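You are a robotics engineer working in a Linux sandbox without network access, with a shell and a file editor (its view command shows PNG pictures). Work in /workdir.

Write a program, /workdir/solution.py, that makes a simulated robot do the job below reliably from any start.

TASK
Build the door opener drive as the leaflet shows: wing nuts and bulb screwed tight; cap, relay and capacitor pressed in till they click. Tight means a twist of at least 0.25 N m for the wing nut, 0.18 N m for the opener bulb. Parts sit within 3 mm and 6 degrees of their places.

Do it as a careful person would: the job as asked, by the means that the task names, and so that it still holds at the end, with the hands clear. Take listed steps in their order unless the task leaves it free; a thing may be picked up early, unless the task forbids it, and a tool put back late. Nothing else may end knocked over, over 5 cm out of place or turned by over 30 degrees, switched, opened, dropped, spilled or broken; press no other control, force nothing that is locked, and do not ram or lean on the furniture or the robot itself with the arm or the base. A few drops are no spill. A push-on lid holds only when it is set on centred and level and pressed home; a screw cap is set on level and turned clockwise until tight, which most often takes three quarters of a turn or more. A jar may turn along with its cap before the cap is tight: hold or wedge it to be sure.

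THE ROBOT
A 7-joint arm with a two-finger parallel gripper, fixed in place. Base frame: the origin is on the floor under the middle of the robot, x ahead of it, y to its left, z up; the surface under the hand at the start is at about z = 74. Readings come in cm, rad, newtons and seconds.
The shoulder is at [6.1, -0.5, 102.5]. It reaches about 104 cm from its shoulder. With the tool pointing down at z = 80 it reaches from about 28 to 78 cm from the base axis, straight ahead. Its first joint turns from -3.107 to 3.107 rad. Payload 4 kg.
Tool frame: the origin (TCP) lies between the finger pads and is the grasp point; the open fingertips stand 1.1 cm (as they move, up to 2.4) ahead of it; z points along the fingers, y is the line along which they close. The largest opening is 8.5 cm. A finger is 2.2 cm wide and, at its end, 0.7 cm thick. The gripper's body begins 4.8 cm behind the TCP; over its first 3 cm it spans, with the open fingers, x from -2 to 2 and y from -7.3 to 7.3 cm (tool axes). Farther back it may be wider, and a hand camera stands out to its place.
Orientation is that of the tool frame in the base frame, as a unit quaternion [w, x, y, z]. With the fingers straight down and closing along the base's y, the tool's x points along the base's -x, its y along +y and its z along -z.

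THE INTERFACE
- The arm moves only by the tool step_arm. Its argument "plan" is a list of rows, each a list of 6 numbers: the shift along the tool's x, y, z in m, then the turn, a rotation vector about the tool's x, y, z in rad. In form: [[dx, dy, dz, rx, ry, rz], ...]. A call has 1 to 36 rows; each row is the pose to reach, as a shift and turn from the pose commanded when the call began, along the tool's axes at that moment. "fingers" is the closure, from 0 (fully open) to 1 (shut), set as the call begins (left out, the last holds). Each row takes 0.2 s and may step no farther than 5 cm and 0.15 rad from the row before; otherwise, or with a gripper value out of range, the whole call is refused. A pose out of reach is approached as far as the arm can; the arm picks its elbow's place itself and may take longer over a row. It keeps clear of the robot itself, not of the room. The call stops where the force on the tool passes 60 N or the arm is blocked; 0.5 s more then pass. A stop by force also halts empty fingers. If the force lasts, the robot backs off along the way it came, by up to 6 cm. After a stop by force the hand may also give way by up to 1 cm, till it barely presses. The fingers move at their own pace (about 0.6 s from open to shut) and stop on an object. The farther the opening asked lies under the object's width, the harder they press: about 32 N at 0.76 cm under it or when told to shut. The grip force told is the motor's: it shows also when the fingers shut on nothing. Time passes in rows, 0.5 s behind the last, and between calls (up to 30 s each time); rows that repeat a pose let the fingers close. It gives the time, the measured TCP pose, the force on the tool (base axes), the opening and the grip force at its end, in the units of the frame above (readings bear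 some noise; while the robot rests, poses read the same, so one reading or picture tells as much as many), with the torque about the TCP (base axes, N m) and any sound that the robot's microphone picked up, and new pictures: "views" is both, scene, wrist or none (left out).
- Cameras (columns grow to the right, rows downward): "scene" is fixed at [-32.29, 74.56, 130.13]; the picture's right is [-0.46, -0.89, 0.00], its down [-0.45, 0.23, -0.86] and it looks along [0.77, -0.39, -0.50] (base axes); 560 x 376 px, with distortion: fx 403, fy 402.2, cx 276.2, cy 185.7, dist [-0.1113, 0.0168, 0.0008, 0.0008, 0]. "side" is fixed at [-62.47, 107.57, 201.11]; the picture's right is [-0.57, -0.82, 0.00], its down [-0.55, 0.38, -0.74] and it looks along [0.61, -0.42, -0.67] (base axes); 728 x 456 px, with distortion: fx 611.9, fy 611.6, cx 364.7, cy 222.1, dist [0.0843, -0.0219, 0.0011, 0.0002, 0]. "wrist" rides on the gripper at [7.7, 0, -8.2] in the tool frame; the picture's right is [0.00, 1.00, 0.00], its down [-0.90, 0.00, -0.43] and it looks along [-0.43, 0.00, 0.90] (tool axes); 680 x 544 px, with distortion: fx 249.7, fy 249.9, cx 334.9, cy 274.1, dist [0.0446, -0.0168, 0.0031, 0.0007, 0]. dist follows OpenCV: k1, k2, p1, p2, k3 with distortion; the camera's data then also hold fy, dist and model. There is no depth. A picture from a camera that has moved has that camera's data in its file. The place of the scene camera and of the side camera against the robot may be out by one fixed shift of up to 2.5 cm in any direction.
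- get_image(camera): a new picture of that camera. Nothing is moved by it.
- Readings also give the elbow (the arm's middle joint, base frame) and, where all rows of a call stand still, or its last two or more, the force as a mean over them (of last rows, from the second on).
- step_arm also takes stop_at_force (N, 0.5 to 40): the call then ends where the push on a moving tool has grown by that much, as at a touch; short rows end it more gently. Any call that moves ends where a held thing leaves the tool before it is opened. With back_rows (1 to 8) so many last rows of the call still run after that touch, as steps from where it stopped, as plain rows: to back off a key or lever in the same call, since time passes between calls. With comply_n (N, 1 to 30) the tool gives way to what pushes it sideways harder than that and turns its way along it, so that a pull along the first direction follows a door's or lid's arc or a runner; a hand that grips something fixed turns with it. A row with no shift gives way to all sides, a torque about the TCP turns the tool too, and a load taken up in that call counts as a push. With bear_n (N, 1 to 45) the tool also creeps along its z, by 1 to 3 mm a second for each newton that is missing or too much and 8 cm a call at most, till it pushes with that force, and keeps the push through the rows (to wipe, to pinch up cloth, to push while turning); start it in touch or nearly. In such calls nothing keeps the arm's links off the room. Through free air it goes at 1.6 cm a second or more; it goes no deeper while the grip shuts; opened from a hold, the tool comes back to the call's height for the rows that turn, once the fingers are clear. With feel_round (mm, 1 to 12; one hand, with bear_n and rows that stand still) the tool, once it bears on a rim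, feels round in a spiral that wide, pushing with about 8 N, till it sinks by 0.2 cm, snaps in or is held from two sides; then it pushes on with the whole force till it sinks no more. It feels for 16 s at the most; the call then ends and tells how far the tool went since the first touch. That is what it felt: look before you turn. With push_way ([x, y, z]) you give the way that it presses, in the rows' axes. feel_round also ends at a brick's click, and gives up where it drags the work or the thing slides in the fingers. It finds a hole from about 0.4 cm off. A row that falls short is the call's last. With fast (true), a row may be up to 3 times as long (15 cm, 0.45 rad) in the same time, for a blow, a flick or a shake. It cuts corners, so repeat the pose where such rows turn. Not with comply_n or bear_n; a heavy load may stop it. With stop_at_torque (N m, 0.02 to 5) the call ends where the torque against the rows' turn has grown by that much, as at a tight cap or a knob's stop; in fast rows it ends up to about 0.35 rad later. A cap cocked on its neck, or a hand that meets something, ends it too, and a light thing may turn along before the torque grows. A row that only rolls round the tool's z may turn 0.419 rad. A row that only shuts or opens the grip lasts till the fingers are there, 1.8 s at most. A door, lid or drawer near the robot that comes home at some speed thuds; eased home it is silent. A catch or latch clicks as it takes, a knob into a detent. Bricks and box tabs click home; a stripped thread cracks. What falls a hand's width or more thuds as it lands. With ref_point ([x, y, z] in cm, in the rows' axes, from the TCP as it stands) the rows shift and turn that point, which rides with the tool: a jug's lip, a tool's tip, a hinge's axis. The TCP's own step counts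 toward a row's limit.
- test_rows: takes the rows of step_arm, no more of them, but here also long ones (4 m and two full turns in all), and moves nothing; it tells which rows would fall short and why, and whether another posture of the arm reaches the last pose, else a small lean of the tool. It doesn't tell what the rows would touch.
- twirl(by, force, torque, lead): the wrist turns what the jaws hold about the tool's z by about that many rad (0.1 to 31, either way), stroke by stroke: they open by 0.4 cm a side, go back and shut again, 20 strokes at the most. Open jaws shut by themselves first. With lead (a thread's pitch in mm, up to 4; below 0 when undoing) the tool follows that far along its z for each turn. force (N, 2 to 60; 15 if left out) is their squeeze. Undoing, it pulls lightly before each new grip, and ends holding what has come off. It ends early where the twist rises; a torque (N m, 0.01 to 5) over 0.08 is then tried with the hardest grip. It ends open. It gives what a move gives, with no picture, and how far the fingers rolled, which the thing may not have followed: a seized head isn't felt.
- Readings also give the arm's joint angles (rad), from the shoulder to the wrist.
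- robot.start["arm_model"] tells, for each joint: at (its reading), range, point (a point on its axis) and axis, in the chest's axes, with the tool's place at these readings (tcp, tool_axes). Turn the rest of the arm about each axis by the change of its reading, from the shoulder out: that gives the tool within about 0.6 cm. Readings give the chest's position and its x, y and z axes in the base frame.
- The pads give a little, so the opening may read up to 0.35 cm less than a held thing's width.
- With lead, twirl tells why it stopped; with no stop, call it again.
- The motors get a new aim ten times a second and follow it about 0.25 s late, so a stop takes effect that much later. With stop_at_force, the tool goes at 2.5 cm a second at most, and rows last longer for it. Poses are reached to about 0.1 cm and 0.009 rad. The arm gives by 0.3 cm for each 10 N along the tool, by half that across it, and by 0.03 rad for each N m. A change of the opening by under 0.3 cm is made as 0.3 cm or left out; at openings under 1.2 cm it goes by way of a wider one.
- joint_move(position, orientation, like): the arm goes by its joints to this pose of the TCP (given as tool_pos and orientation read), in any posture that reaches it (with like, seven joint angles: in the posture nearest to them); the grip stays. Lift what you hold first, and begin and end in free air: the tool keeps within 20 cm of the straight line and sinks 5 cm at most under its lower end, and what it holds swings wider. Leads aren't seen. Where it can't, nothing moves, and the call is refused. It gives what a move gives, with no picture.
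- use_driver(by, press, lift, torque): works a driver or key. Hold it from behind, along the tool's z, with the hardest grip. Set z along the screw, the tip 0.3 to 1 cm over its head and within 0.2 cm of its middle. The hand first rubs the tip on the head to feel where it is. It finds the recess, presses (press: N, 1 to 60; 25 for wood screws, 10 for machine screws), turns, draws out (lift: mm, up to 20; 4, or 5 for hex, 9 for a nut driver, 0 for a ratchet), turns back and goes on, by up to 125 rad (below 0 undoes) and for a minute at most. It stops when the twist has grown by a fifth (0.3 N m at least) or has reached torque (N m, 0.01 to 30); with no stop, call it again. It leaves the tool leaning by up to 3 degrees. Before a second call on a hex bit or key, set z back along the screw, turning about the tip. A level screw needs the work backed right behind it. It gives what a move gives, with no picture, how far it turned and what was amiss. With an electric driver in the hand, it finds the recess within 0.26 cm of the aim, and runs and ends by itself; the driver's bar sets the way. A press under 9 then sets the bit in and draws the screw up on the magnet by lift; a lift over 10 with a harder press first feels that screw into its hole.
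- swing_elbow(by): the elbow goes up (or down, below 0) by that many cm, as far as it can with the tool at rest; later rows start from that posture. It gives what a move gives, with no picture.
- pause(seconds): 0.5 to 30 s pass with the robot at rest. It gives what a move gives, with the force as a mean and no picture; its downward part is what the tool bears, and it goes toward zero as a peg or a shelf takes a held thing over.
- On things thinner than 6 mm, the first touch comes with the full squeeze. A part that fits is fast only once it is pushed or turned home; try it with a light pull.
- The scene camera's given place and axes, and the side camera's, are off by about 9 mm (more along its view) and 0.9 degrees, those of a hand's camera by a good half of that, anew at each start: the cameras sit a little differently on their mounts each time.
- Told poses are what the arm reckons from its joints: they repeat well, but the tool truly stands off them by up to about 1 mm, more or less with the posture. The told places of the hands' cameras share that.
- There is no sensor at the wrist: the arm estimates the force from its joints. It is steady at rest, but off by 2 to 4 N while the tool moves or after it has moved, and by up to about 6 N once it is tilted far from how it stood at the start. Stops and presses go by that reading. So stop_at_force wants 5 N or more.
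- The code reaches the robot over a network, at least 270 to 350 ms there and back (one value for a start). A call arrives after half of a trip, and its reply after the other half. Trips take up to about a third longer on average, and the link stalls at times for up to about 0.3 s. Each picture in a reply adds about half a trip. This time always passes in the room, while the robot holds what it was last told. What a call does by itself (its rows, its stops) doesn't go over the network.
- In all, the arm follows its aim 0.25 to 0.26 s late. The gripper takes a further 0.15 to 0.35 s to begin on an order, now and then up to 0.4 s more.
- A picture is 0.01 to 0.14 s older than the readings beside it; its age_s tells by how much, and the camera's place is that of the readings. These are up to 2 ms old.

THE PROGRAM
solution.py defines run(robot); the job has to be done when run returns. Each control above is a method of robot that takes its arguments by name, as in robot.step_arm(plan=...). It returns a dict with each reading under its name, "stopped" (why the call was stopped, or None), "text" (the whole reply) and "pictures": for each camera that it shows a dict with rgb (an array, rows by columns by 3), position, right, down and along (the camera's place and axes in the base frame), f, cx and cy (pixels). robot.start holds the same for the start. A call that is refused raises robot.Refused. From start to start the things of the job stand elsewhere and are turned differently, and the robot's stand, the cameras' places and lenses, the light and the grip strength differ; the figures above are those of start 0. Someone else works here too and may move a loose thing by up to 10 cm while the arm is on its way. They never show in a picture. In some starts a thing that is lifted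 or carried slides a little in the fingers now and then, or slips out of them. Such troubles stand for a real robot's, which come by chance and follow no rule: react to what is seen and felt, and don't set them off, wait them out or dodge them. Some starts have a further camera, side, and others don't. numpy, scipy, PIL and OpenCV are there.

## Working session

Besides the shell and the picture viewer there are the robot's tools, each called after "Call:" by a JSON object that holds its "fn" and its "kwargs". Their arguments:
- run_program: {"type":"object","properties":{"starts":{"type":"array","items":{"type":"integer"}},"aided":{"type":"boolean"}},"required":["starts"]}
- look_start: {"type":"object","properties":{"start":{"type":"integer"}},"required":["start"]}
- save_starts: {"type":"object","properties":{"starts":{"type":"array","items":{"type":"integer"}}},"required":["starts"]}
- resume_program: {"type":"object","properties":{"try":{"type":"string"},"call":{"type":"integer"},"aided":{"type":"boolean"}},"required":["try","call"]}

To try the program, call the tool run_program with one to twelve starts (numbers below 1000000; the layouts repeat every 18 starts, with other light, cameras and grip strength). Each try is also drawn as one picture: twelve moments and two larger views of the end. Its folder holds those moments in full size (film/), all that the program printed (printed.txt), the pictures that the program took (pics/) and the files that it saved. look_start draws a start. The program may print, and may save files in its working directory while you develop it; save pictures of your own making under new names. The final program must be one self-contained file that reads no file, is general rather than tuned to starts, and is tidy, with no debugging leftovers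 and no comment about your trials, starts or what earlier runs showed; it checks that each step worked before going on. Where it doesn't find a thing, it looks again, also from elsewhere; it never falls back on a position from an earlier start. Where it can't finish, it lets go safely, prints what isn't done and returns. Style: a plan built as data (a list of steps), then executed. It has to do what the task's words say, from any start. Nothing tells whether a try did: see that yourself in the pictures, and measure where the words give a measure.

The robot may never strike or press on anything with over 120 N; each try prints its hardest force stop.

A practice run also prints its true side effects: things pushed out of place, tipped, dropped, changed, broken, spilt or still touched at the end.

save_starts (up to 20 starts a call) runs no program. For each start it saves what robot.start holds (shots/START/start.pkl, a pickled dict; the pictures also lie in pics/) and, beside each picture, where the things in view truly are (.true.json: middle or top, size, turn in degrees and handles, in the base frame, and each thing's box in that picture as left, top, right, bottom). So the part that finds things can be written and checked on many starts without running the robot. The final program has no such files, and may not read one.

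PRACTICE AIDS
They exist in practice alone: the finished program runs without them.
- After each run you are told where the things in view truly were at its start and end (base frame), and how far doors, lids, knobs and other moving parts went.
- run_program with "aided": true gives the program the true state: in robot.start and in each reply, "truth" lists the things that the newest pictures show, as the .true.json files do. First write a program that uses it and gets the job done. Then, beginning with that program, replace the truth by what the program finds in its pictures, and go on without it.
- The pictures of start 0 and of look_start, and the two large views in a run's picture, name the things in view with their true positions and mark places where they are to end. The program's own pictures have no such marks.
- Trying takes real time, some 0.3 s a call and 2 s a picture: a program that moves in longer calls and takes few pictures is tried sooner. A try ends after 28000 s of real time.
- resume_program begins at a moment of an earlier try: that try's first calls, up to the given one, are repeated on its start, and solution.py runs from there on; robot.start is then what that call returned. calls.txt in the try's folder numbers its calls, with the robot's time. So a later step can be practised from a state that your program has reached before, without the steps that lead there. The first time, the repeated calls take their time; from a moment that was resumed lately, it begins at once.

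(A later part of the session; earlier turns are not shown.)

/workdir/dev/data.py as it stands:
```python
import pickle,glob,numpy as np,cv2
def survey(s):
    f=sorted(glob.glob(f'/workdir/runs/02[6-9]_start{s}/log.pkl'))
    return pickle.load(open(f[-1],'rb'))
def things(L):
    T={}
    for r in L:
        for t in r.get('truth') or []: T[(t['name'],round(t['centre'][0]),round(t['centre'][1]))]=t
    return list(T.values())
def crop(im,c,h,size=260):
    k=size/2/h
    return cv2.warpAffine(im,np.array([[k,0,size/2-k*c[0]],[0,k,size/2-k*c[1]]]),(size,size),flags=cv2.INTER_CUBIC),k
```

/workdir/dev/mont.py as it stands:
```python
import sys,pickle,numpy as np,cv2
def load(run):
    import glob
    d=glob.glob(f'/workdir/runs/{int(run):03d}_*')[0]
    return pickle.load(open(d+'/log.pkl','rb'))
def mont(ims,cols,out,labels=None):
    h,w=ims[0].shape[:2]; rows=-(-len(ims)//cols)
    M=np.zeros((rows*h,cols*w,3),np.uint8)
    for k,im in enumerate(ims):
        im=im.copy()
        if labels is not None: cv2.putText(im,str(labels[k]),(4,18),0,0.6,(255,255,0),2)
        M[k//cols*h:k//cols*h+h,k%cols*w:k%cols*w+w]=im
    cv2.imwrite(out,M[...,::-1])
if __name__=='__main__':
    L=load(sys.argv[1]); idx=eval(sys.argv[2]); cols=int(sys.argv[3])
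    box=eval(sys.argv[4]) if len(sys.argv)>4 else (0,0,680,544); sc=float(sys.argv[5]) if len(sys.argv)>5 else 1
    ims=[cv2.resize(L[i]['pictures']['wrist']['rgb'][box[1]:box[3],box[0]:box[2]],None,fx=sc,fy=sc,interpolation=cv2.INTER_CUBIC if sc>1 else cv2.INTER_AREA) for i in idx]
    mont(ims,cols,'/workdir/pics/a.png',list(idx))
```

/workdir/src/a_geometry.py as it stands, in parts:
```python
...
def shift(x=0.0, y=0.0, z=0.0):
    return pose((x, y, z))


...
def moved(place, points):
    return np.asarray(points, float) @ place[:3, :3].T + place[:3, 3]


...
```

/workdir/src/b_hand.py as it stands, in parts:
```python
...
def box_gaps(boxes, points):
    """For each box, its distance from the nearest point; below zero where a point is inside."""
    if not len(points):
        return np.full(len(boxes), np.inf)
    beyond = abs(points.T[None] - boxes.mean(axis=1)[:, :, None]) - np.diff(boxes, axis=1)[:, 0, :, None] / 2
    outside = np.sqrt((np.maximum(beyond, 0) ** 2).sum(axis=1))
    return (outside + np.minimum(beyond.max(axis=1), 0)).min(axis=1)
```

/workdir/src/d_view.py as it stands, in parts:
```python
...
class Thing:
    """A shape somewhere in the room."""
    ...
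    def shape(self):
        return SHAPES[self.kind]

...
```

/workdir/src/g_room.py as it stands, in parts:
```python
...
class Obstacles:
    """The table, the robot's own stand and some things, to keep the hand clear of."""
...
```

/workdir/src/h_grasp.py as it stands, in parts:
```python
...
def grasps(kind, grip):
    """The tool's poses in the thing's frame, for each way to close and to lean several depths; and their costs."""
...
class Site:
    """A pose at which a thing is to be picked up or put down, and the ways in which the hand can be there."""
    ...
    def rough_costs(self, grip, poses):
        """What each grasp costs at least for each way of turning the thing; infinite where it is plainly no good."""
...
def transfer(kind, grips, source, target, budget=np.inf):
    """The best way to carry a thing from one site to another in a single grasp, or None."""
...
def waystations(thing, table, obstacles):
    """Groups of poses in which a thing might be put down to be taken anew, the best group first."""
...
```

```bash
cd /workdir; cat src/d_view.py src/e_search.py
```

```text
# ---------------------------------------------------------------------------------------- pictures

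@dataclass(eq=False)
class Thing:
    """A shape somewhere in the room."""
    kind: str
    place: np.ndarray = None

    @property
    def shape(self):
        return SHAPES[self.kind]

    @property
    def middle(self):
        return moved(self.place, self.shape.middle)


def hand_outline(opening):
    """The hand as its own camera sees it."""
    key = f"hand {opening:.1f}"
    if key not in SHAPES:
        half, tip = opening / 2, fingertip(opening)
        links = [[(-1.6, low, -9.0), (1.6, high, tip - 4.2)] for low, high in ((half, 9.0), (-9.0, -half))]
        boxes = [*hand_boxes(opening)[:6], *np.array(links), np.array([(-3.5, -6, -9.0), (3.5, 6, -6.0)])]
        SHAPES[key] = Shape(*(block("black", *box.T, crisp=False) for box in boxes), spacing=9)
    return key


class View:
    """One picture, with its camera's pose and what has been worked out from it."""

    def __init__(self, picture, mount=np.eye(4), hand=None):
        self.told = frame(picture["position"], picture["along"], picture["down"])
        self.camera = self.told @ mount
        self.focal = np.array([picture["f"], picture.get("fy", picture["f"])])
        self.centre = np.array([picture["cx"], picture["cy"]])
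        self.bend = np.array(picture.get("dist", np.zeros(5)), float)
        self.image = cv2.GaussianBlur(np.asarray(picture["rgb"], np.float32), (0, 0), 0.7)
        self.hand = hand
        red, green, blue = np.moveaxis(np.log(self.image + 8), -1, 0)
        self.colours = np.dstack([(red + green + blue) / 3, red - blue, green - (red + blue) / 2])

    @property
    def eye(self):
        return self.camera[:3, 3]

    def project(self, points):
        """Pixels of points; those far outside the lens's field come out far outside the picture."""
        x, y, z = np.moveaxis((points - self.eye) @ self.camera[:3, :3], -1, 0)
        z = np.maximum(z, 0.45 * np.hypot(x, y) + 1e-6)
        x, y = x / z, y / z
        k1, k2, p1, p2 = self.bend[:4]
        square = x * x + y * y
        scale = 1 + k1 * square + k2 * square ** 2
        return self.centre + self.focal * np.stack([x * scale + 2 * p1 * x * y + p2 * (square + 2 * x * x),
                                                    y * scale + 2 * p2 * x * y + p1 * (square + 2 * y * y)], -1)

    def sees(self, points, blockers=()):
        """Which points are in the picture and hidden neither by the hand nor by the given things."""
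        pixels = self.project(points)
        seen = ((pixels > 4) & (pixels < np.array(self.image.shape[1::-1]) - 5)).all(axis=1)
        for thing in (*([self.hand] if self.hand else []), *blockers):
            if seen.any():
                back = inv(thing.place)
                seen[seen] = ~thing.shape.hides(moved(back, self.eye), moved(back, points[seen]))
        return seen

    @staticmethod
    def sample(image, pixels):
        flat = pixels.reshape(-1, pixels.shape[-2], 2).astype(np.float32)
        values = cv2.remap(image, flat, None, cv2.INTER_LINEAR, borderMode=cv2.BORDER_REPLICATE)
        return values.reshape(pixels.shape[:-1] + image.shape[2:])

    def outline(self, thing, blockers=()):
        """The thing's visible edge points; for each its length and normal in the picture, and whether
        the picture should get brighter (1) or darker (-1) along that normal."""
        points, runs, normals, tones, crease = thing.shape.edges
        facing = np.einsum("nsk,nk->ns", normals, moved(inv(thing.place), self.eye) - points) > 0
        self.drawn = drawn = np.flatnonzero(facing.any(axis=1) & (crease | ~facing.all(axis=1)))
        self.drawn = drawn = drawn[self.sees(moved(thing.place, points[drawn]), (thing, *blockers))]
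        spots = moved(thing.place, points[drawn])
        run = self.project(moved(thing.place, points[drawn] + runs[drawn])) - self.project(spots)
        lit = tones[drawn] + 0.7 * (np.maximum(normals[drawn] @ thing.place[2, :3], 0) - 1)
        rise = np.diff(np.where(facing[drawn], lit, np.where(tones[drawn] == TONES["hole"], -0.6, 0)))[:, 0]
        return spots, norm(run, axis=1), unit(run)[:, ::-1] * (-1, 1), (rise > 0.45) * 1 - (rise < -0.45)

    def surface(self, thing, blockers=(), count=120):
        """Points spread evenly over the thing's picture, the colours to expect there, and its area in pixels."""
        shape = thing.shape
        sight = moved(inv(thing.place), self.eye) - shape.points
        areas = np.cumsum(np.maximum((shape.normals * sight).sum(axis=1), 0) * shape.areas / norm(sight, axis=1) ** 3)
        picks = np.searchsorted(areas, (np.arange(count) + 0.5) / count * areas[-1])
        picks = picks[self.sees(moved(thing.place, shape.points[picks]), (thing, *blockers))]
        colours = shape.colours[picks]
        colours[:, 0] += SHADE * (np.maximum(shape.normals[picks] @ thing.place[2, :3], 0) - 1)
        return moved(thing.place, shape.points[picks]), colours, areas[-1] * self.focal.prod() * len(picks) / count

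    def onto(self, slab):
        """Which pixels look onto the top of a level slab, were nothing in the way."""
        height, width = self.image.shape[:2]
        coarse = np.dstack(np.meshgrid(np.arange(3.5, width, 8), np.arange(3.5, height, 8)))
        rays = cv2.undistortPoints(((coarse - self.centre) / self.focal).reshape(-1, 1, 2), np.eye(3), self.bend)
        camera = inv(slab.place) @ self.camera
        rays = np.column_stack([rays[:, 0], np.ones(len(rays))]) @ camera[:3, :3].T
        spots = camera[:2, 3] + rays[:, :2] * camera[2, 3] / np.maximum(-rays[:, 2:], 1e-3)
        beyond = (abs(spots - slab.shape.middle[:2]) - np.ptp(slab.shape.vertices[:, :2], axis=0) / 2).max(axis=1)
        return cv2.resize(np.clip(beyond, -4, 4).reshape(coarse.shape[:2]), (width, height)) < -0.2

    def cover(self, things, slab=None):
        """A picture that is 1 but for where the things, the hand or the picture's border are, or the slab is not."""
        free = np.zeros(self.image.shape[:2], np.uint8)
        free[3:-3, 3:-3] = self.onto(slab)[3:-3, 3:-3] if slab else 1
        for thing in (*([self.hand] if self.hand else []), *things):
            for triangle in self.project(moved(thing.place, thing.shape.triangles)).round().astype(np.int32):
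                cv2.fillConvexPoly(free, triangle, 0)
        return cv2.erode(free, np.ones((3, 3))).astype(np.float32)

    def edge_offsets(self, pixels, normals, signs, reach):
        """How far along its normal the nearest strong edge lies from each pixel, and how strong it is."""
        steps = np.arange(-round(2 * reach) - 2, round(2 * reach) + 3) / 2
        along = pixels[:, None] + normals[:, None] * steps[:, None]
        aside = normals[:, None, ::-1] * (-1, 1)
        profile = sum(self.sample(self.image, along + aside * k) for k in (-1, 0, 1)) / 3
        change = profile[:, 2:] - profile[:, :-2]
        slope = norm(change, axis=2) * (change.sum(axis=2) * signs[:, None] >= 0)
        left, middle, right = slope[:, :-2], slope[:, 1:-1], slope[:, 2:]
        peaks = np.where((middle >= left) & (middle > right), middle, 0)
        best = (np.sqrt(peaks) * np.exp(-0.8 * (steps[2:-2] / reach) ** 2)).argmax(axis=1)
        left, middle, right, strength = (values[np.arange(len(best)), best] for values in (left, middle, right, peaks))
        return steps[2:-2][best] + 0.25 * (left - right) / np.minimum(left - 2 * middle + right, -1e-6), strength

    def pull(self, points, normals):
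        """How each point's pixel moves along its normal per cm that the point moves."""
        base = self.project(points)
        return np.column_stack([((self.project(points + 0.01 * axis) - base) * normals).sum(axis=1) / 0.01
                                for axis in np.eye(3)])


def edge_equations(view, thing, blockers, reach):
    """Per visible edge point: its place, its pull, the offset of the pictured edge, and a weight."""
    points, lengths, normals, signs = view.outline(thing, blockers)
    if not len(points):
        return points, points, lengths, lengths
    offsets, strength = view.edge_offsets(view.project(points), normals, signs, reach)
    weights = np.minimum(lengths / 5, 1) * strength ** 2 / (strength ** 2 + 8 ** 2)
    return points, view.pull(points, normals), offsets, weights


def twist_columns(axes, points, pulls):
    """How the offsets change with a small shift and turn along and about the given axes."""
    pulls = pulls @ axes[:3, :3]
    return np.hstack([pulls, np.cross(moved(inv(axes), points), pulls)])


def robust_step(columns, offsets, weights, spread, so_far, reach):
    """The change that best explains the offsets, heedless of outliers, given each unknown's spread."""
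    scaled = columns * spread
    prior = np.divide(so_far, spread, out=np.zeros(len(spread)), where=spread > 0)
    step = np.zeros(len(spread))
    for scale in (reach, reach / 2, reach / 3, reach / 4):
        trust = weights / (1 + ((offsets - scaled @ step) / max(scale, 0.4)) ** 2) / max(scale, 0.6) ** 2
        step = np.linalg.solve(scaled.T * trust @ scaled + np.eye(len(step)), scaled.T * trust @ offsets - prior)
    return step * spread


def refine(thing, views, spread, axes=None, blockers=(), reaches=(4, 3, 2, 1.5)):
    """The thing moved so that its edges lie on the pictured ones.

    The spread tells how far it may be expected to shift along and turn about the axes, which are
    the base frame's, through the thing's middle, unless others are given.
    """
    axes = shift(*thing.middle) if axes is None else axes
    start, total = thing.place, np.zeros(6)
    for reach in reaches:
        points, pulls, offsets, weights = map(np.concatenate, zip(
            *(edge_equations(view, thing, blockers, reach) for view in views)))
        total += robust_step(twist_columns(axes, points, pulls), offsets, weights, np.array(spread, float), total, reach)
        thing = replace(thing, place=axes @ pose(total[:3], total[3:]) @ inv(axes) @ start)
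    return thing


def calibrate(chassis, views, reaches=(12, 9, 6, 4, 3, 2, 1.5, 1.5, 1.5)):
    """Fits the chassis's pose and the wrist camera's seat on its mount together; returns both."""
    spread = np.array([3, 3, 0.3, 0.003, 0.003, 0.1, 0.5, 0.5, 0.7, 0.012, 0.012, 0.012])
    start, total = chassis.place, np.zeros(12)
    for reach in reaches:
        rows = []
        for view in views:
            points, pulls, offsets, weights = edge_equations(view, chassis, (), reach)
            rows.append((np.hstack([twist_columns(start, points, pulls), -twist_columns(view.camera, points, pulls)]),
                         offsets, weights))
        total += robust_step(*map(np.concatenate, zip(*rows)), spread, total, reach)
        chassis, mount = replace(chassis, place=start @ pose(total[:3], total[3:6])), pose(total[6:9], total[9:])
        for view in views:
            view.camera = view.told @ mount
    return chassis, mount


# ------------------------------------------------------------------------------------------ finding

def likeness(colours, expected):
    """From 0 to 1: how much more the colours look like the expected ones than like the table's or any."""
    table = np.array(COLOURS["table"], np.float32)
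    own = (((colours - expected[..., :3]) / expected[..., 3:]) ** 2).sum(axis=-1)
    other = np.minimum((((colours - table[:3]) / table[3:]) ** 2).sum(axis=-1), 12)
    return 0.5 + 0.5 * np.tanh((other - own) / 4)


def resting(kind, up):
    """The pose of a thing that has this direction up, its middle over the origin and its lowest point at zero."""
    shape, turn = SHAPES[kind], inv(frame((0, 0, 0), up, np.cross(up, (1, 0, 0))))
    x, y, _ = moved(turn, shape.middle)
    return shift(-x, -y, -moved(turn, shape.vertices)[:, 2].min()) @ turn


def square(reach, step):
    """Level offsets on a square grid."""
    ticks = np.arange(-round(reach / step), round(reach / step) + 1) * step
    return np.array([(x, y, 0) for x in ticks for y in ticks])


def level_grid(place, x, y, cell=0.5):
    """Points that cover the given ranges of x and y in a frame, in rows and columns."""
    xs, ys = np.meshgrid(np.arange(*x, cell), np.arange(*y, cell))
    return moved(place, np.dstack([xs, ys, 0 * xs]))


def best_views(views, point, blockers=(), count=3):
    """The views that show the space round a point best."""
    probes = point + square(1.5, 1.5)
    worth = [view.sees(probes, blockers).mean() ** 3 * unit(view.eye - point)[2] / norm(view.eye - point) ** 2
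             for view in views]
    return [views[k] for k in np.argsort(worth)[::-1][:count] if worth[k] > 0.12 * max(worth)]


def colour_match(thing, layers, offsets):
    """For each offset of the thing: how well its colours fill its picture and end at its outline.

    The layers map views to their colours with, as a fourth channel, the pixels that count.
    """
    sums = np.zeros((2, 2, len(offsets))) + [[[0], [1e-3]]]
    for view, layer in layers.items():
        points, colours, area = view.surface(thing)
        if len(points) < 10:
            continue
        pixels = view.project(points)
        hull = cv2.convexHull(view.project(moved(thing.place, thing.shape.vertices)).astype(np.float32))[:, 0]
        hull = np.vstack([hull, hull[:1]])
        along = np.concatenate([[0], np.cumsum(norm(np.diff(hull, axis=0), axis=1))])
        ring = np.column_stack([np.interp(circle(40) / 2 / pi * along[-1], along, axis) for axis in hull.T])
        ring += unit(np.roll(ring, -1, axis=0) - np.roll(ring, 1, axis=0))[:, ::-1] * (1, -1) * (2 + 0.06 * area ** 0.5)
        nearest = norm(ring[:, None] - pixels, axis=2).argmin(axis=1)
        slides = (view.project(thing.middle + offsets) - view.project(thing.middle))[:, None]
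        for k, (spots, expected) in enumerate(((pixels, colours), (ring, colours[nearest]))):
            samples = view.sample(layer, spots + slides)
            weights = samples[..., 3] * area / len(spots)
            sums[k] += (weights * likeness(samples[..., :3], expected)).sum(axis=1), 0.9 * weights.sum(axis=1) + 0.1 * area
    inside, outside = sums[:, 0] / sums[:, 1]
    return inside - 0.7 * outside


def edge_match(thing, views, blockers=()):
    """From 0 to 1: how much of the thing's outline lies on edges in the pictures."""
    found, total = 0.0, 20.0
    for view in views:
        points, lengths, normals, signs = view.outline(thing, blockers)
        if len(points):
            offsets, strength = view.edge_offsets(view.project(points), normals, signs, 1.5)
            found += lengths @ (np.exp(-offsets ** 2 / 1.5) * strength / (strength + 4))
            total += lengths.sum()
    return found / total


def best_nearby(guess, layers, offsets):
    scores = colour_match(guess, layers, offsets)
    return scores.max(), replace(guess, place=shift(*offsets[scores.argmax()]) @ guess.place)


def settle(guesses, layers, blockers, reach, tries=3):
    """The best fit that can be had from the guesses by moving them within reach and turning them a little."""
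    traits, fits = KINDS[guesses[0].kind], []
    scored = sorted((best_nearby(guess, layers, square(reach, reach / 4)) for guess in guesses), key=first, reverse=True)
    for score, thing in scored[:tries]:
        if score < scored[0][0] - 0.15:
            break
        for fineness in (2, 4):
            step, axes = reach / 4 / fineness, shift(*thing.middle)
            turned = (replace(thing, place=axes @ about_z(turn / traits.yaws / fineness) @ inv(axes) @ thing.place)
                      for turn in (0, -2 * pi, 2 * pi))
            _, thing = max((best_nearby(guess, layers, square(2 * step, step)) for guess in turned), key=first)
        thing = refine(thing, layers, traits.spread, blockers=blockers)
        usual = thing.place[2, :3] @ traits.rests[0] > 0.95
        merit = (colour_match(thing, layers, np.zeros((1, 3)))[0] + edge_match(thing, layers, blockers)) / 2
        fits.append((merit - 0.05 * (not usual), thing))
    return max(fits, key=first)


def likely_spots(material, size, grid, layers, count):
    """The places on a level grid where a blob of that material and size stands out most."""
    total, weight = np.zeros((2, *grid.shape[:2]), np.float32)
    for view, layer in layers.items():
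        samples = view.sample(layer, view.project(grid))
        worth = samples[..., 3] * (30 / norm(grid - view.eye, axis=2)) ** 4
        total += worth * likeness(samples[..., :3], np.array(COLOURS[material], np.float32))
        weight += worth
    sigma = size / 3 / norm(grid[0, 1] - grid[0, 0])
    evidence = total / (weight + 0.02)
    response = cv2.GaussianBlur(evidence, (0, 0), sigma) - cv2.GaussianBlur(evidence, (0, 0), 2.5 * sigma)
    spots = []
    for _ in range(count):
        cell = np.unravel_index(response.argmax(), response.shape)
        spots.append((response[cell], grid[cell]))
        response[norm(grid - grid[cell], axis=2) < max(size, 2.5)] = -1
    return spots


def search(kind, layers, others, grid, count=4):
    """The best match for a kind of thing resting somewhere on a level grid, with its merit."""
    traits, fits = KINDS[kind], [(0, None)]
    spots = likely_spots(traits.material, traits.size, grid + traits.height * UP, layers, count)
    for response, spot in spots:
        near = best_views(list(layers), spot, others)
        if near and response > max(0.02, spots[0][0] * max(fit[0] for fit in fits)):
            ground = shift(*spot - traits.height * UP)
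            guesses = [Thing(kind, ground @ about_z(yaw) @ resting(kind, up))
                       for up in traits.rests for yaw in traits.facings(up)]
            fits.append(settle(guesses, {view: layers[view] for view in near}, others, 0.4 + 0.45 * SHAPES[kind].radius))
    return max(fits, key=first)


def band(x, y, width):
    """Four rectangles that line the rectangle from the origin to (+-x, +-y), inside it if the width is negative."""
    return [((-x, x), (y, y + width)), ((-x, x), (-y, -y - width)), ((x, x + width), (-y, y)), ((-x, -x - width), (-y, y))]


# The big things stand out as cool rectangles beside warm ones, the table top being the warm colour.
PATTERNS = {
    "chassis": (band(16.5, 9.5, -5), band(16.5, 9.5, 3)),
    "table": ([((-70, 70), (-3, 0)), ((-74, -70), (0, 40)), ((70, 74), (0, 40))],
              [((-70, 70), (0, 3)), ((-70, -66), (0, 40)), ((66, 70), (0, 40))]),
    "leaflet": ([((-21, 21), (0, 3))], [((-21, 21), (-2.5, 0)), ((-25, -21), (-1, 2)), ((21, 25), (-1, 2))]),
}


def pattern_scores(kind, views, blockers, grid, yaws):
    """How strongly a kind's pattern shows at each yaw (against the grid's rows) and cell of a level grid."""
    moments, cell = np.zeros(grid.shape, np.float32), norm(grid[0, 1] - grid[0, 0])
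    for view in views:
        warmth, seen = np.moveaxis(view.sample(np.dstack([view.colours[..., 1], view.cover(blockers)]), view.project(grid)), -1, 0)
        moments += (seen * (40 / norm(grid - view.eye, axis=2)) ** 4)[..., None] * warmth[..., None] ** np.arange(3)
    moments /= moments[..., :1] + 1e-4
    half = int(abs(np.vstack(PATTERNS[kind])).max() * 1.2 / cell)
    scores = []
    for yaw in yaws:
        shares, means, spreads = [], [], []
        for rectangles in PATTERNS[kind]:
            kernel = np.zeros((2 * half + 1, 2 * half + 1), np.float32)
            for (x0, x1), (y0, y1) in rectangles:
                outline = moved(about_z(yaw), [(x0, y0, 0), (x1, y0, 0), (x1, y1, 0), (x0, y1, 0)])[:, :2] / cell + half
                cv2.fillConvexPoly(kernel, outline.round().astype(np.int32), 1)
            share, total, squares = cv2.split(cv2.filter2D(moments, -1, kernel / kernel.sum(), borderType=cv2.BORDER_CONSTANT))
            shares.append(np.maximum(share, 1e-3))
            means.append(total / shares[-1])
            spreads.append(np.maximum(squares / shares[-1] - means[-1] ** 2, 0))
        scores.append((means[1] - means[0]) / np.sqrt(sum(spreads) + 0.01) * np.minimum(*shares))
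    return np.array(scores)


def best_cell(scores, grid, yaws):
    turn, row, column = np.unravel_index(scores.argmax(), scores.shape)
    return frame(grid[row, column], UP, grid[1, 0] - grid[0, 0]) @ about_z(yaws[turn])
```

```bash
cd /workdir; cat src/f_arm.py src/g_room.py src/h_grasp.py src/k_plan.py; cat /tmp/p.py; cat /tmp/s.py; cat dev/env.py
```

```text
# ------------------------------------------------------------------------------------------ moving

class Arm:
    """Sends moves and keeps the latest reading. Moves are reckoned from the measured pose."""

    def __init__(self, robot):
        self.robot = robot
        self.note(robot.start)

    def note(self, reading):
        w, x, y, z = reading["orientation"]
        self.reading = reading
        self.tool = pose(reading["tool_pos"], Rotation.from_quat([x, y, z, w]).as_rotvec())
        self.joints = np.array(reading["joint angles"])
        self.opening = min(reading["width"], FULL_OPENING)
        self.stopped = reading.get("stopped")

    def rows(self, poses, **options):
        """Follows the poses; returns True if a stop ended the move."""
        for done in range(0, len(poses), 36):
            start = poses[done - 1] if done else self.tool
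            steps = [inv(start) @ place for place in poses[done:done + 36]]
            plan = [[*map(float, step[:3, 3] / 100), *map(float, turn_of(step))] for step in steps]
            self.note(self.robot.step_arm(plan=plan, **options))
            if self.stopped:
                return True
        return False

    def line(self, goal, step=3.0, turn=0.1, **options):
        """Goes straight to a pose, in rows of at most the given length and turn."""
        change = inv(self.tool) @ goal
        offset, spin = change[:3, 3], turn_of(change)
        count = int(max(norm(offset) / step, norm(spin) / turn)) + 1
        return self.rows([self.tool @ pose(offset * k / count, spin * k / count)
                          for k in range(1, count + 1)], **options)

    def jaws(self, opening):
        self.rows([self.tool], fingers=float(np.clip(1 - opening / FULL_OPENING, 0, 1)))

    def swing(self, joints, splits=3):
        """Goes along the straight line in joint space, in shorter hops where a long one is refused."""
        goal = tool_poses(joints)[0]
        x, y, z, w = Rotation.from_matrix(goal[:3, :3]).as_quat().tolist()
        try:
            self.note(self.robot.joint_move(position=goal[:3, 3].tolist(), orientation=[w, x, y, z],
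                                            like=joints.tolist()))
        except self.robot.Refused as refusal:
            if splits:
                self.swing((self.joints + joints) / 2, splits - 1)
                self.swing(joints, splits - 1)
            elif distance(self.tool, goal) < 12 and norm(turn_of(inv(self.tool) @ goal)) < 0.8:
                self.line(goal)
            else:
                raise Setback("the arm cannot get there") from refusal
        if self.stopped:
            raise Setback(f"the arm was stopped on its way: {self.stopped}")


# ----------------------------------------------------------------------------------- keeping clear

FINGER_MARGIN, BODY_MARGIN, TRAVEL_MARGIN = 0.12, 0.45, 1.3


class Obstacles:
    """The table, the robot's own stand and some things, to keep the hand clear of."""

    def __init__(self, table, things):
        self.onto_table = inv(table.place)
        clouds = [moved(table.place, [(x, 0, 0) for x in np.arange(-70, 70, 0.7)])]
        for thing in things:
            cloud = moved(thing.place, thing.shape.cloud)
            clouds.append(cloud - 0.8 * thing.place[:3, 1] + 0.5 * UP if thing.kind == "leaflet" else cloud)
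        self.points = np.vstack(clouds).astype(np.float32)

    def gaps(self, place, boxes):
        """For boxes given in a frame, the distance of each from the nearest obstacle, up to 4 cm."""
        points = moved(inv(place), self.points)
        near = ((points > boxes.min(axis=(0, 1)) - 4) & (points < boxes.max(axis=(0, 1)) + 4)).all(axis=1)
        tips = moved(place, corners(boxes))
        _, inward, height = np.moveaxis(moved(self.onto_table, tips), -1, 0)
        stand = norm(tips[..., :2], axis=-1) - np.where((height < 8) | (tips[..., 0] < 0), 23, 12)
        return np.minimum(np.minimum(box_gaps(boxes, points[near]), 4),
                          np.minimum(np.maximum(height, -inward), stand).min(axis=1))

    def slack(self, tool, opening, load=None):
        """How much more room the hand, and a load given in the tool's frame, have than they need."""
        gaps = self.gaps(tool, hand_boxes(opening))
        slack = min(gaps[:4].min() - FINGER_MARGIN, gaps[4:].min() - BODY_MARGIN)
        if load:
            slack = min(slack, self.gaps(tool @ load.place, load.shape.box)[0])
        return slack

    def clear(self, tools, opening, load=None, margin=0.0):
        return all(self.slack(tool, opening, load) > margin for tool in tools)


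def between(start, goal, count):
    """Evenly spaced poses on the straight way to the goal, which is the last of them."""
    change = inv(start) @ goal
    return [start @ pose(change[:3, 3] * k / count, turn_of(change) * k / count) for k in range(1, count + 1)]


def nearest_posture(tool, joints):
    options = postures(tool, [*SWIVELS, joints[2]])
    return min(options, key=lambda option: abs(option - joints).sum(), default=None)


def route(obstacles, start, joints, goal, like, opening, load):
    """A clear way between two poses: how far to rise first, and the posture to swing to before coming down."""
    rises = (0, 3, 6, 10, 15, 22)
    for first_rise, last_rise in sorted(itertools.product(rises, rises), key=lambda pair: pair[0] + 1.1 * pair[1]):
        top, over = (within_reach(shift(z=rise) @ end) if rise else end for rise, end in ((first_rise, start), (last_rise, goal)))
        leave, arrive = nearest_posture(top, joints) if first_rise else joints, nearest_posture(over, like)
        if leave is None or arrive is None:
            continue
        count = int((abs(arrive - leave) @ (8, 8, 4, 6, 3, 4, 2)) * 3) + 3
        shares = np.linspace(0, 1, count)[np.argsort(np.arange(count) * 0.618 % 1), None]
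        if (obstacles.clear(tool_poses(leave + (arrive - leave) * shares), opening, load, TRAVEL_MARGIN)
                and obstacles.clear(between(over, goal, last_rise // 2), opening, load)
                and obstacles.clear(between(start, top, first_rise // 2)[1:], opening, load, -0.3)):
            return top if first_rise else None, arrive
    raise Setback("there is no clear way")


# --------------------------------------------------------------------------------- choosing a grasp

PAD = 1.1  # half a finger's width
HOVER = 6.5


@dataclass
class Stance:
    """The hand at a thing: the poses of both, the posture and opening to come with, and what it all costs."""
    cost: float
    place: np.ndarray
    tool: np.ndarray
    joints: np.ndarray
    opening: float


@dataclass
class Transfer:
    grip: Grip
    grasp: np.ndarray  # the tool's pose in the thing's frame
    pick: Stance
    put: Stance
    cost: float


@cache
def grasps(kind, grip):
    """The tool's poses in the thing's frame, for each way to close and to lean several depths; and their costs."""
    folds = 1 if grip.turned[0] else KINDS[kind].folds or grip.sides
    depths = grip.depth * np.array([1, 0.75, 0.5, 0.25, 0]) if grip.depth < 0.6 else np.linspace(grip.depth, 0.15, 5)
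    poses, costs = [], []
    for turn, pitch in itertools.product(circle(grip.sides)[:grip.sides // folds], wrap(circle(48))):
        axes = pose((0, 0, grip.height), grip.turned) @ about_z(turn) @ about_y(pi + pitch)
        for depth, side in itertools.product((*depths, grip.depth + 0.3), (0, -0.35, 0.35, -0.7, 0.7)):
            pad = moved(axes, [(side + x, 0, depth - back) for x in (-PAD, PAD) for back in (0, 0.6)])
            fits = pad[:, 2].min() > grip.lowest - 0.01 and (abs(pitch) < 1.9 or grip.lowest < 0)
            poses.append(axes @ shift(side, 0, depth - fingertip(grip.width)))
            costs.append(1.5 * abs(depth / grip.depth - 1) + 0.9 * abs(side) if fits else np.inf)
    return np.array(poses).reshape(-1, 30, 4, 4), np.array(costs).reshape(-1, 30)


def hover_over(tool):
    """Where the hand waits and looks before it goes to a pose."""
    return within_reach(shift(*HOVER * unit(UP - tool[:3, 2])) @ tool, 71.5)


class Site:
    """A pose at which a thing is to be picked up or put down, and the ways in which the hand can be there."""

    def __init__(self, place, spins, obstacles, most_lean=100, rise=None, winding=0.0):
        self.places = np.array([place @ about_z(spin) for spin in circle(spins or 24)])
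        self.obstacles, self.most_lean = obstacles, radians(most_lean)
        self.rise = rise  # of the way in, where that has to be vertical
        self.winding = winding  # how much it counts that the wrist can still turn clockwise

    def rough_costs(self, grip, poses):
        """What each grasp costs at least for each way of turning the thing; infinite where it is plainly no good."""
        tools = self.places[:, None, None] @ poses
        (across, sideways, along, height), inward = np.moveaxis(self.obstacles.onto_table[2] @ tools, -1, 0), self.obstacles.onto_table[1]
        lean = np.arccos(np.clip(-along, -1, 1))
        tips = height + along * fingertip(grip.width) - PAD * abs(across) - (grip.width / 2 + 1.1) * abs(sideways)
        reach = norm(tools[..., :3, 3] - HAND_LENGTH * tools[..., :3, 2] - SHOULDER, axis=-1)
        fine = (lean < self.most_lean + 0.01) & (tips > 0.17) & (abs(sideways) < 0.55) & (reach < 71.8) & (reach > 27)
        fine &= (lean < 1.2) | (inward @ tools @ (0, 0, -6, 1) < 0)
        return np.where(fine, 1.7 * lean * (1 + lean) + 4 * abs(sideways) + 0.3 * np.maximum(reach - 68, 0), np.inf)

    def stance(self, grip, grasp, rough, budget):
        """The best way for the hand to be here with this grasp, if there is one within the budget."""
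        options, best = [], None
        for place, cost in zip(self.places, rough):
            if cost < budget:
                joints = postures(place @ grasp)
                costs = cost + strain(joints) + self.winding * np.maximum(joints[:, 6] + 0.5, 0)
                if len(joints):
                    options.append((costs.min(), place, joints[costs.argmin()]))
        for cost, place, joints in sorted(options, key=first):
            if cost >= budget:
                break
            tool = place @ grasp
            for spare in (2.0, 1.2, 0.7):
                opening = min(max(grip.width, 1.2) + spare, FULL_OPENING)
                slack = self.obstacles.slack(tool, opening)
                total = cost + 0.5 * (2.0 - spare) + 0.1 * max(0.5 - slack, 0)
                if slack > 0 and total < budget and self.approachable(tool, joints, opening):
                    best, budget = Stance(total, place, tool, joints, opening), total
                    break
        return best

    def approachable(self, tool, joints, opening):
        above = hover_over(tool) if self.rise is None else shift(z=self.rise) @ tool
        posture = nearest_posture(above, joints)
        return (posture is not None and abs(posture - joints).max() < 1.2 and norm(wrist_of(above)) < 72
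                and self.obstacles.clear(between(tool, above, 4), opening))


def transfer(kind, grips, source, target, budget=np.inf):
    """The best way to carry a thing from one site to another in a single grasp, or None."""
    best = None
    for grip in grips:
        poses, costs = grasps(kind, grip)
        picks, puts = source.rough_costs(grip, poses), target.rough_costs(grip, poses)
        bounds = costs + picks.min(axis=0) + puts.min(axis=0)
        shortlist = [(bounds[way, fit], way, fit) for way in range(len(bounds)) for fit in np.argsort(bounds[way])[:3]]
        for bound, way, fit in sorted(shortlist):
            if bound >= budget:
                break
            grasp, cost = poses[way, fit], costs[way, fit]
            pick = source.stance(grip, grasp, picks[:, way, fit], budget - cost - puts[:, way, fit].min())
            put = pick and target.stance(grip, grasp, puts[:, way, fit], budget - cost - pick.cost)
            if put:
                budget = cost + pick.cost + put.cost
                best = Transfer(grip, grasp, pick, put, budget)
    return best


def free_spots(table, obstacles, radius, near):
    """Places on the table with room round them, the handiest first."""
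    grid = level_grid(table.place, (-60, 60), (radius + 4, 45), 2.5).reshape(-1, 3)
    inner = obstacles.points[moved(obstacles.onto_table, obstacles.points)[:, 1] > 0.1]
    room = cKDTree(inner[:, :2]).query(grid[:, :2])[0] - radius
    awkward = 0.5 * abs(norm((grid - SHOULDER)[:, :2], axis=1) - 52) + 0.1 * norm(grid - near, axis=1) - np.minimum(room, 7)
    spots = []
    for spot in grid[room > 2][np.argsort(awkward[room > 2])]:
        if all(norm(spot - other) > 7 for other in spots):
            spots.append(spot)
    return spots[:8]


def waystations(thing, table, obstacles):
    """Groups of poses in which a thing might be put down to be taken anew, the best group first."""
    traits = KINDS[thing.kind]
    if thing.kind == "board":
        # Lying flat, it can be taken the way that it is fitted only from beyond the table's edge.
        up = max(traits.rests[:2], key=lambda rest: thing.place[2, :3] @ rest)
        flat = resting(thing.kind, up)
        outward = about_z(-pi / 2 - np.arctan2(flat[1, 2], flat[0, 2])) @ flat
        for turns in ((0,), (-20, 20), (-40, 40)):
            yield [table.place @ shift(x, 5.3 + abs(turn) / 40) @ about_z(radians(turn)) @ outward
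                   for x in range(-60, 61, 5) for turn in turns]
    rests = sorted({*traits.rests, *(tipped(0) if thing.kind not in ("bulb", "board", "shaft") else ())},
                   key=lambda up: -up[2])
    spots = free_spots(table, obstacles, thing.shape.radius, thing.middle)
    for up, spot in itertools.product(rests, spots):
        if up[2] > thing.place[2, 2] - 0.2 and (thing.kind != "board" or up in traits.rests[:2]):
            yield [shift(*spot) @ about_z(yaw) @ resting(thing.kind, up)
                   for yaw in (traits.facings(up)[::2] if traits.folds or up[2] < 0.999 else [0])]


def plan_transfer(thing, seat, table, obstacles):
    """The next carry on a thing's way to its seat, and whether it ends there."""
    traits = KINDS[thing.kind]
    source = Site(thing.place, traits.folds, obstacles)
    direct = transfer(thing.kind, traits.grips[:1], source, seat)
    if direct:
        return direct, True
    halfway = None
    for group in waystations(thing, table, obstacles):
        best, budget = None, np.inf
        for place in group:
            if box_gaps(thing.shape.box, moved(inv(place), obstacles.points))[0] < 0.8:
                continue
            onward = transfer(thing.kind, traits.grips[:1], Site(place, traits.folds, obstacles), seat, budget)
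            nearer = norm((thing.middle - SHOULDER)[:2]) > 72 or place[2, 2] > thing.place[2, 2] + 0.3
            if onward or (nearer and not halfway):
                carry = transfer(thing.kind, traits.grips, source, Site(place, traits.folds, obstacles, 62),
                                 budget - onward.cost if onward else np.inf)
                if carry and onward:
                    best, budget = carry, carry.cost + onward.cost
                halfway = halfway or carry
        if best:
            return best, False
    if not halfway:
        raise Setback(f"there is no way to grasp the {thing.kind}")
    return halfway, False


# ----------------------------------------------------------------------------------------- the plan

@dataclass(frozen=True)
class Press:
    """The part is pushed in till it clicks."""
    held: float  # the push, in N, while it is still in the fingers


@dataclass(frozen=True)
class Screw:
    """The part is turned clockwise till it is tight."""
    pitch: float
    torque: float  # in N m; well over what is asked, since the arm feels a twist only roughly
    opening: float  # of the jaws while they go back for the next stroke


@dataclass(frozen=True)
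class Step:
    """A part and its place in the chassis's frame. Heights are those of the part's lower end."""
    name: str
    kind: str
    spot: tuple
    entry: float  # where it first meets what takes it
    set_down: float  # where the hand has to bring it
    home: float  # where it ends up
    lean: float = 16  # how far, in degrees, the hand may lean as it sets the part in
    fastening: Press | Screw | None = None


NUT_THREAD, BULB_THREAD = Screw(0.125, 0.65, 4.8), Screw(0.36, 0.5, 6.2)

PLAN = [
    Step("lower bearing", "bearing", BOSS, 1.95, 0.75, 0.75),
    Step("shaft", "shaft", BOSS, 2.8, 0.4, 0.4),
    Step("gear", "gear", BOSS, 12.3, 3.4, 2.85),
    Step("spacer", "spacer", BOSS, 12.3, 6.05, 6.05),
    Step("bridge", "bridge", BOSS, 12.3, 7.8, 7.8, 40),
    Step("left wing nut", "nut", STUDS[0], 9.3, 9.05, 8.55, 0, NUT_THREAD),
    Step("right wing nut", "nut", STUDS[1], 9.3, 9.05, 8.55, 0, NUT_THREAD),
    Step("upper bearing", "bearing", BOSS, 12.3, 7.33, 7.33),
    Step("sprocket", "sprocket", BOSS, 12.3, 9.45, 9.45),
    Step("cap", "cap", BOSS, 12.3, 11.2, 11.2, 8, Press(18)),
    Step("board", "board", GUIDES, 4.1, 0.42, 0.42),
    Step("bulb", "bulb", LAMP_SOCKET, 3.3, 2.3, 1.2, 46, BULB_THREAD),
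    Step("capacitor", "capacitor", CAPACITOR_CLIP, 2.4, 0.5, 0.4, 46, Press(8)),
    Step("relay", "relay", RELAY_SOCKET, 1.6, 1.0, 1.0, 8, Press(22)),
]
exec(open('/workdir/dev/env.py').read())
F=pickle.load(open('/workdir/dev/found.pkl','rb'))
for s in eval(sys.argv[1]):
    T=[Thing(*f) for f in F[s]]; tb=T.pop(); ch=T[0]; line=[]
    for st in PLAN:
        th=[t for t in T if t.kind==st.kind and not hasattr(t,'done')][0]; T.remove(th)
        if th.kind=='cap': th.place=shift(*th.middle[:2],ch.place[2,3])
        ob=Obstacles(tb,T); sc=isinstance(st.fastening,Screw); z=st.set_down
        seat=Site(ch.place@shift(*st.spot,z),0 if sc else KINDS[st.kind].folds,ob,st.lean,st.entry-z+2.5,0.3*sc); txt=''; t0=time.time(); r=norm((th.middle-SHOULDER)[:2])
        try:
            for k in range(4):
                tr,direct=plan_transfer(th,seat,tb,ob); ln=lambda t:round(np.degrees(np.arccos(np.clip(-t.tool[2,2],-1,1))))
                txt+=f'[{ln(tr.pick)}>{ln(tr.put)} c{tr.cost:.1f}]'
                th=Thing(th.kind,tr.put.place)
                if direct: break
        except Setback as e: txt+=' FAIL'
        th=Thing(th.kind,ch.place@shift(*st.spot,st.home)); th.done=1; T.append(th)
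        if txt.count('[')!=1 or 'FAIL' in txt or tr.cost>1.5: line.append(f'{st.kind}({r:.0f}){txt}{time.time()-t0:.0f}s')
    print(s,' '.join(line),flush=True)
exec(open('/workdir/dev/env.py').read())
ims=[];lab=[];OUT={}
for s in eval(sys.argv[1]):
    t0=time.time(); L,ch,V=setup(s); V=V[:int(sys.argv[2])]; tint(V,ch); T=things(L)
    others=[ch,Thing('floor',ch.place)]; H=[V[i] for i in (0,1,2,7,8)]
    G=level_grid(ch.place,(-100,100),(-45,45)); yaws=np.radians(np.arange(-12,13,2))
    tb=refine(Thing('table',best_cell(pattern_scores('table',H,others,G,yaws),G,yaws)),H,FLAT,reaches=(8,5,3,2),blockers=[ch])
    G=level_grid(tb.place,(-62,62),(2,72)); yaws=np.radians(np.arange(-45,46,2.5))
    lf=refine(Thing('leaflet',best_cell(pattern_scores('leaflet',H,others,G,yaws),G,yaws)),V,FLAT,reaches=(8,5,3,2),blockers=[ch]); others.append(lf)
    t=[t for t in T if t['name']=='leaflet'][0]; e=inv(pose(t['centre'],(0,0,radians(t['yaw']))))@lf.place
    line=[f'leaf {e[:2,3].round(1)}']
    G=level_grid(tb.place,(-62,62),(1,60))
    layers={v:np.dstack([v.colours,v.cover(others,tb)]) for v in V}
    for kind in 'board gear bulb capacitor relay cap bearing bearing bridge jig stand sprocket nut nut spacer'.split():
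        t1=time.time(); m,th=search(kind,layers,others,G)
        c=[t for t in T if KIND.get(t['name'],t['name'])==kind]
        ref=[t['centre'][:2] for t in c] or [moved(ch.place,{'jig':(32.05,8.5,0),'stand':(-25,10.5,0)}.get(kind,(0,0,0)))[:2]]
        e=min(norm(th.middle[:2]-r) for r in ref); tl=round(np.degrees(tilt_of(th.place)))
        line.append(f'{m:.2f}'+(f' {kind} e{e:.2f} t{tl} <<<<' if e>0.45 or abs(tl-(c[0]['tilt'] if c else 0))>5 or m<0.5 else ''))
        ims.append(draw(best_views(V,th.middle,others)[0],th,120)); lab.append(s if kind=='board' else '')
        others.append(th)
        if kind=='stand': others.append(Thing('shaft',th.place@shift(z=0.5)))
        for v in V: layers[v][...,3]*=v.cover(others[-2:])
    OUT[s]=[(o.kind,o.place) for o in others+[tb]]
    print(s,f'{time.time()-t0:.1f}s',' '.join(line))
show(ims,15,lab); pickle.dump(OUT,open('/workdir/dev/found.pkl','wb'))
import sys,glob,time,pickle
sys.path.insert(0,'/workdir/dev')
from data import *
from mont import mont,load
for f in sorted(glob.glob('/workdir/src/*.py')): exec(compile(open(f).read(),f,'exec'))
np.set_printoptions(precision=3,suppress=True,linewidth=170)
def tool_of(r):
    w,x,y,z=r['orientation']; return pose(r['tool_pos'],Rotation.from_quat([x,y,z,w]).as_rotvec())
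def mkview(r,mount=np.eye(4)):
    v=View(r['pictures']['wrist'],mount,Thing(hand_outline(round(min(r['width'],8.5),1)),tool_of(r))); v.rgb=r['pictures']['wrist']['rgb']; v.reading=r
    return v
def draw(v,things,size=300,margin=1.3,blockers=(),focus=None,dots=True):
    things=things if isinstance(things,(list,tuple)) else [things]
    f=things[0]; uv=v.project(moved(f.place,f.shape.vertices) if focus is None else focus); c=(uv.max(0)+uv.min(0))/2; h=(uv.max(0)-uv.min(0)).max()/2*margin+3
    im,k=crop(np.clip(v.image,0,255).astype(np.uint8) if not hasattr(v,'rgb') else v.rgb,c,h,size)
    im=np.clip(255*(im/255.)**0.75,0,255).astype(np.uint8)
    for t in things if dots else []:
        for q in (v.project(v.outline(t,blockers)[0])-c)*k+size/2: cv2.circle(im,tuple(np.round(q*16).astype(int).tolist()),20,(0,255,0) if t.kind!='board' else (255,0,255),-1,cv2.LINE_AA,4)
    return im
def show(ims,cols,labels=None): mont(ims,cols,'/workdir/pics/a.png',labels)
STARTS=[s for s in range(18) if glob.glob(f'/workdir/runs/02[6-9]_start{s}/log.pkl')]
def true_chassis(s):
    T=things(survey(s)); c=[t for t in T if 'chassis' in t['name']]
    if c: return pose((*c[0]['centre'][:2],74),(0,0,radians(c[0]['yaw'])))
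SIFT=pickle.load(open('/workdir/dev/sift.pkl','rb'))
def ref_mount(s): return pose(SIFT[s][:3],SIFT[s][3:6])
def ortho(V,T,x,y,z,res=0.02,weight=None):
    X,Y=np.meshgrid(np.arange(x[0],x[1],res),np.arange(y[1],y[0],-res)); P=moved(T,np.dstack([X,Y,0*X+z]))
    return [View.sample(v.rgb.astype(np.float32),v.project(P)) for v in V]
def grid(im,x,y,res=0.02,step=1):
    im=np.clip(im,0,255).astype(np.uint8).copy()
    for a in np.arange(np.ceil(x[0]/step)*step,x[1],step):
        u=int(round((a-x[0])/res)); im[::4,min(u,im.shape[1]-1)]=(0,255,0); cv2.putText(im,f'{a:g}',(u+2,im.shape[0]-4),0,0.4,(0,255,255),1)
    for a in np.arange(np.ceil(y[0]/step)*step,y[1],step):
        u=int(round((y[1]-a)/res)); im[min(u,im.shape[0]-1),::4]=(0,255,0); cv2.putText(im,f'{a:g}',(2,u-2),0,0.4,(0,255,255),1)
    return im
def fit_params(kind,build,p0,cases,spread=(1,1,0.02,0.002,0.002,0.2),reaches=(3,2.5,2,1.5,1.5),prior=0.3,blockers=None):
    """cases: list of [thing, views]; p0: dict. fits shape params and each case's pose"""
    names=list(p0); p=np.array([p0[n] for n in names],float); pi0=p.copy(); spread=np.array(spread,float)
    mk=lambda p:build(type('P',(),dict(zip(names,p))))
    for reach in reaches:
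        S=SHAPES[kind]=mk(p); J=[]
        for i in range(len(p)):
            for h in (1e-5,-1e-5):
                q=p.copy(); q[i]+=h; e=mk(q).edges[0]
                if e.shape==S.edges[0].shape and abs(e-S.edges[0]).max()<1e-2: break
            J.append((e-S.edges[0])/h)
        J=np.array(J); H=np.eye(len(p))/prior**2; g=-(p-pi0)/prior**2; res=[]
        for case in cases:
            bl=case[2] if len(case)>2 else ()
            case[0]=refine(case[0],case[1],spread,reaches=(reach,),blockers=bl); t=case[0]; A=[];B=[];O=[];W=[]
            for v in case[1]:
                pts,pulls,o,w=edge_equations(v,t,bl,reach)
                if not len(pts): continue
                A.append(np.einsum('pnk,nk->np',J[:,v.drawn],pulls@t.place[:3,:3])); B.append(twist_columns(shift(*t.middle),pts,pulls)*spread); O.append(o); W.append(w/(1+(o/(reach/2))**2)/0.36)
            A,B,O,W=map(np.concatenate,(A,B,O,W)); res.append(np.average(abs(O),weights=W))
            Hb=np.linalg.inv(B.T*W@B+np.eye(6)); AB=A.T*W@B
            H+=A.T*W@A-AB@Hb@AB.T; g+=A.T*W@O-AB@Hb@(B.T*W@O)
        p=p+np.linalg.solve(H,g)
    SHAPES[kind]=mk(p); print(kind,'res',np.mean(res).round(3),', '.join(f'{n}={x:.2f}' for n,x in zip(names,p)))
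    return dict(zip(names,p))
CAL=pickle.load(open('/workdir/dev/cal.pkl','rb'))
def setup(s):
    L=survey(s); return L,Thing('chassis',CAL[s][0]),[mkview(r,CAL[s][1]) for r in L[1:]]
KIND={'flanged bearing':'bearing','drive shaft':'shaft','nylon gear':'gear','shaft spacer':'spacer','bearing bridge':'bridge','chain sprocket':'sprocket','control board':'board','wing nut':'nut','shaft cap':'cap','motor capacitor':'capacitor','motor relay':'relay','opener bulb':'bulb'}
def upright_cases(kind,starts,n=3,extra=True):
    out=[]
    for s in starts:
        L,ch,V=setup(s)
        if s==5 and extra: V=V+[mkview(r,CAL[5][1]) for r in load(4)[17:]]
        for t in things(L):
            if KIND.get(t['name'])==kind:
                th=Thing(kind,pose((*t['centre'][:2],ch.place[2,3]+{'shaft':0.5,'bridge':0.9}.get(kind,0)),(0,0,radians(t['yaw']))))
                W=[v for v in V if v.sees(moved(th.place,th.shape.vertices[::5])).all()]; W.sort(key=lambda v:norm(v.eye-th.middle))
                out.append([th,W[:n]])
    return out
def tint(V,ch):
    P=moved(ch.place,[(x,y,0) for x in np.arange(-48,48,2.) for y in np.arange(-20,22,2.) if abs(x)>19 or abs(y)>12])
    for v in V:
        Q=P[v.sees(P)]; v.colours-=np.median(v.sample(v.colours,v.project(Q)[None])[0],axis=0)
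```

```bash
cd /workdir; cat > /tmp/b.py <<'E'
exec(open('/workdir/dev/env.py').read())
F=pickle.load(open('/workdir/dev/found.pkl','rb'))
for s in eval(sys.argv[1]):
    T=[Thing(*f) for f in F[s]]; tb=T.pop(); ch=T[0]
    for st in PLAN:
        th=[t for t in T if t.kind==st.kind and not hasattr(t,'done')][0]; T.remove(th)
        if st.kind=='board': break
        t=Thing(th.kind,ch.place@shift(*st.spot,st.home)); t.done=1; T.append(t)
    ob=Obstacles(tb,T); z=st.set_down
    seat=Site(ch.place@shift(*st.spot,z),1,ob,st.lean,st.entry-z+2.5)
    print(s,'up',th.place[2,:3],'low',moved(th.place,th.shape.vertices)[:,2].min())
    g=KINDS['board'].grips
    poses,costs=grasps('board',g[0])
    r=seat.rough_costs(g[0],poses); print('seat feasible ways',np.flatnonzero(np.isfinite(r+costs).any(axis=(0,2))))
    for gi in g:
        poses,costs=grasps('board',gi)
        r=Site(th.place,1,ob).rough_costs(gi,poses); print('source ways',np.flatnonzero(np.isfinite(r+costs).any(axis=(0,2))))
    grp=next(waystations(th,tb,ob))
    poses,costs=grasps('board',g[0])
    for place in grp:
        S=Site(place,1,ob); r=S.rough_costs(g[0],poses)
        print((inv(tb.place)@place)[:2,3].round(1),box_gaps(th.shape.box,moved(inv(place),ob.points))[0].round(1),np.flatnonzero(np.isfinite(r+costs).any(axis=(0,2))), bool(transfer('board',g[:1],S,seat)), bool(transfer('board',g,Site(th.place,1,ob),Site(place,1,ob,62))))
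E
python /tmp/b.py "[5]"
```

```text
5 up [-0.099  0.99  -0.101] low 74.04942352643656
seat feasible ways [ 0  1  2 46 47 48 49 50 94 95]
source ways [12 13 83 84]
source ways [24 25 26 27 28 29 30 31 32 33 63 64 65 66 67 68 69 70 71 72]
[-60.    8.7] 1.9 [ 0 12 13 48 83 84] False True
[-55.    8.7] 1.9 [ 0 12 13 48 83 84] False True
[-50.    8.7] 1.9 [ 0 12 13 48 83 84] False True
[-45.    8.7] 1.9 [ 0 12 13 48 83 84] False True
[-40.    8.7] 1.9 [ 0 12 13 48 83 84] False True
[-35.    8.7] 1.9 [ 0 12 13 48 83 84] False True
[-30.    8.7] 1.9 [ 0 12 13 48 83 84] False True
[-25.    8.7] 1.9 [ 0 12 13 48 83 84] False True
[-20.    8.7] 1.9 [ 0 12 13 48 83 84] False True
[-15.    8.7] 1.9 [ 0 12 13 48 83 84] False True
[-10.    8.7] 1.9 [ 0 12 13 48 83 84] False True
[-5.   8.7] 1.9 [ 0 12 13 48 83 84] False True
[0.  8.7] 1.9 [ 0 12 13 48 83 84] False True
[5.  8.7] 1.9 [ 0 12 13 48 83 84] False True
[10.   8.7] 1.9 [ 0 12 13 48 83 84] False True
[15.   8.7] 1.9 [ 0 12 13 48 83 84] False True
[20.   8.7] 1.9 [ 0 12 13 48 83 84] False True
[25.   8.7] 0.7 [ 0 12 13 48 83 84] False True
[30.   8.7] -0.8 [ 0 12 13 48 83 84] False True
[35.   8.7] -0.7 [ 0 12 13 48 83 84] False True
[40.   8.7] 1.9 [ 0 12 13 48 83 84] False True
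[45.   8.7] 1.9 [ 0 12 13 48 83 84] False True
[50.   8.7] 1.9 [ 0 12 13 48 83 84] False True
[55.   8.7] 1.9 [ 0 12 48 84] False True
[60.   8.7] 1.9 [] False True
```

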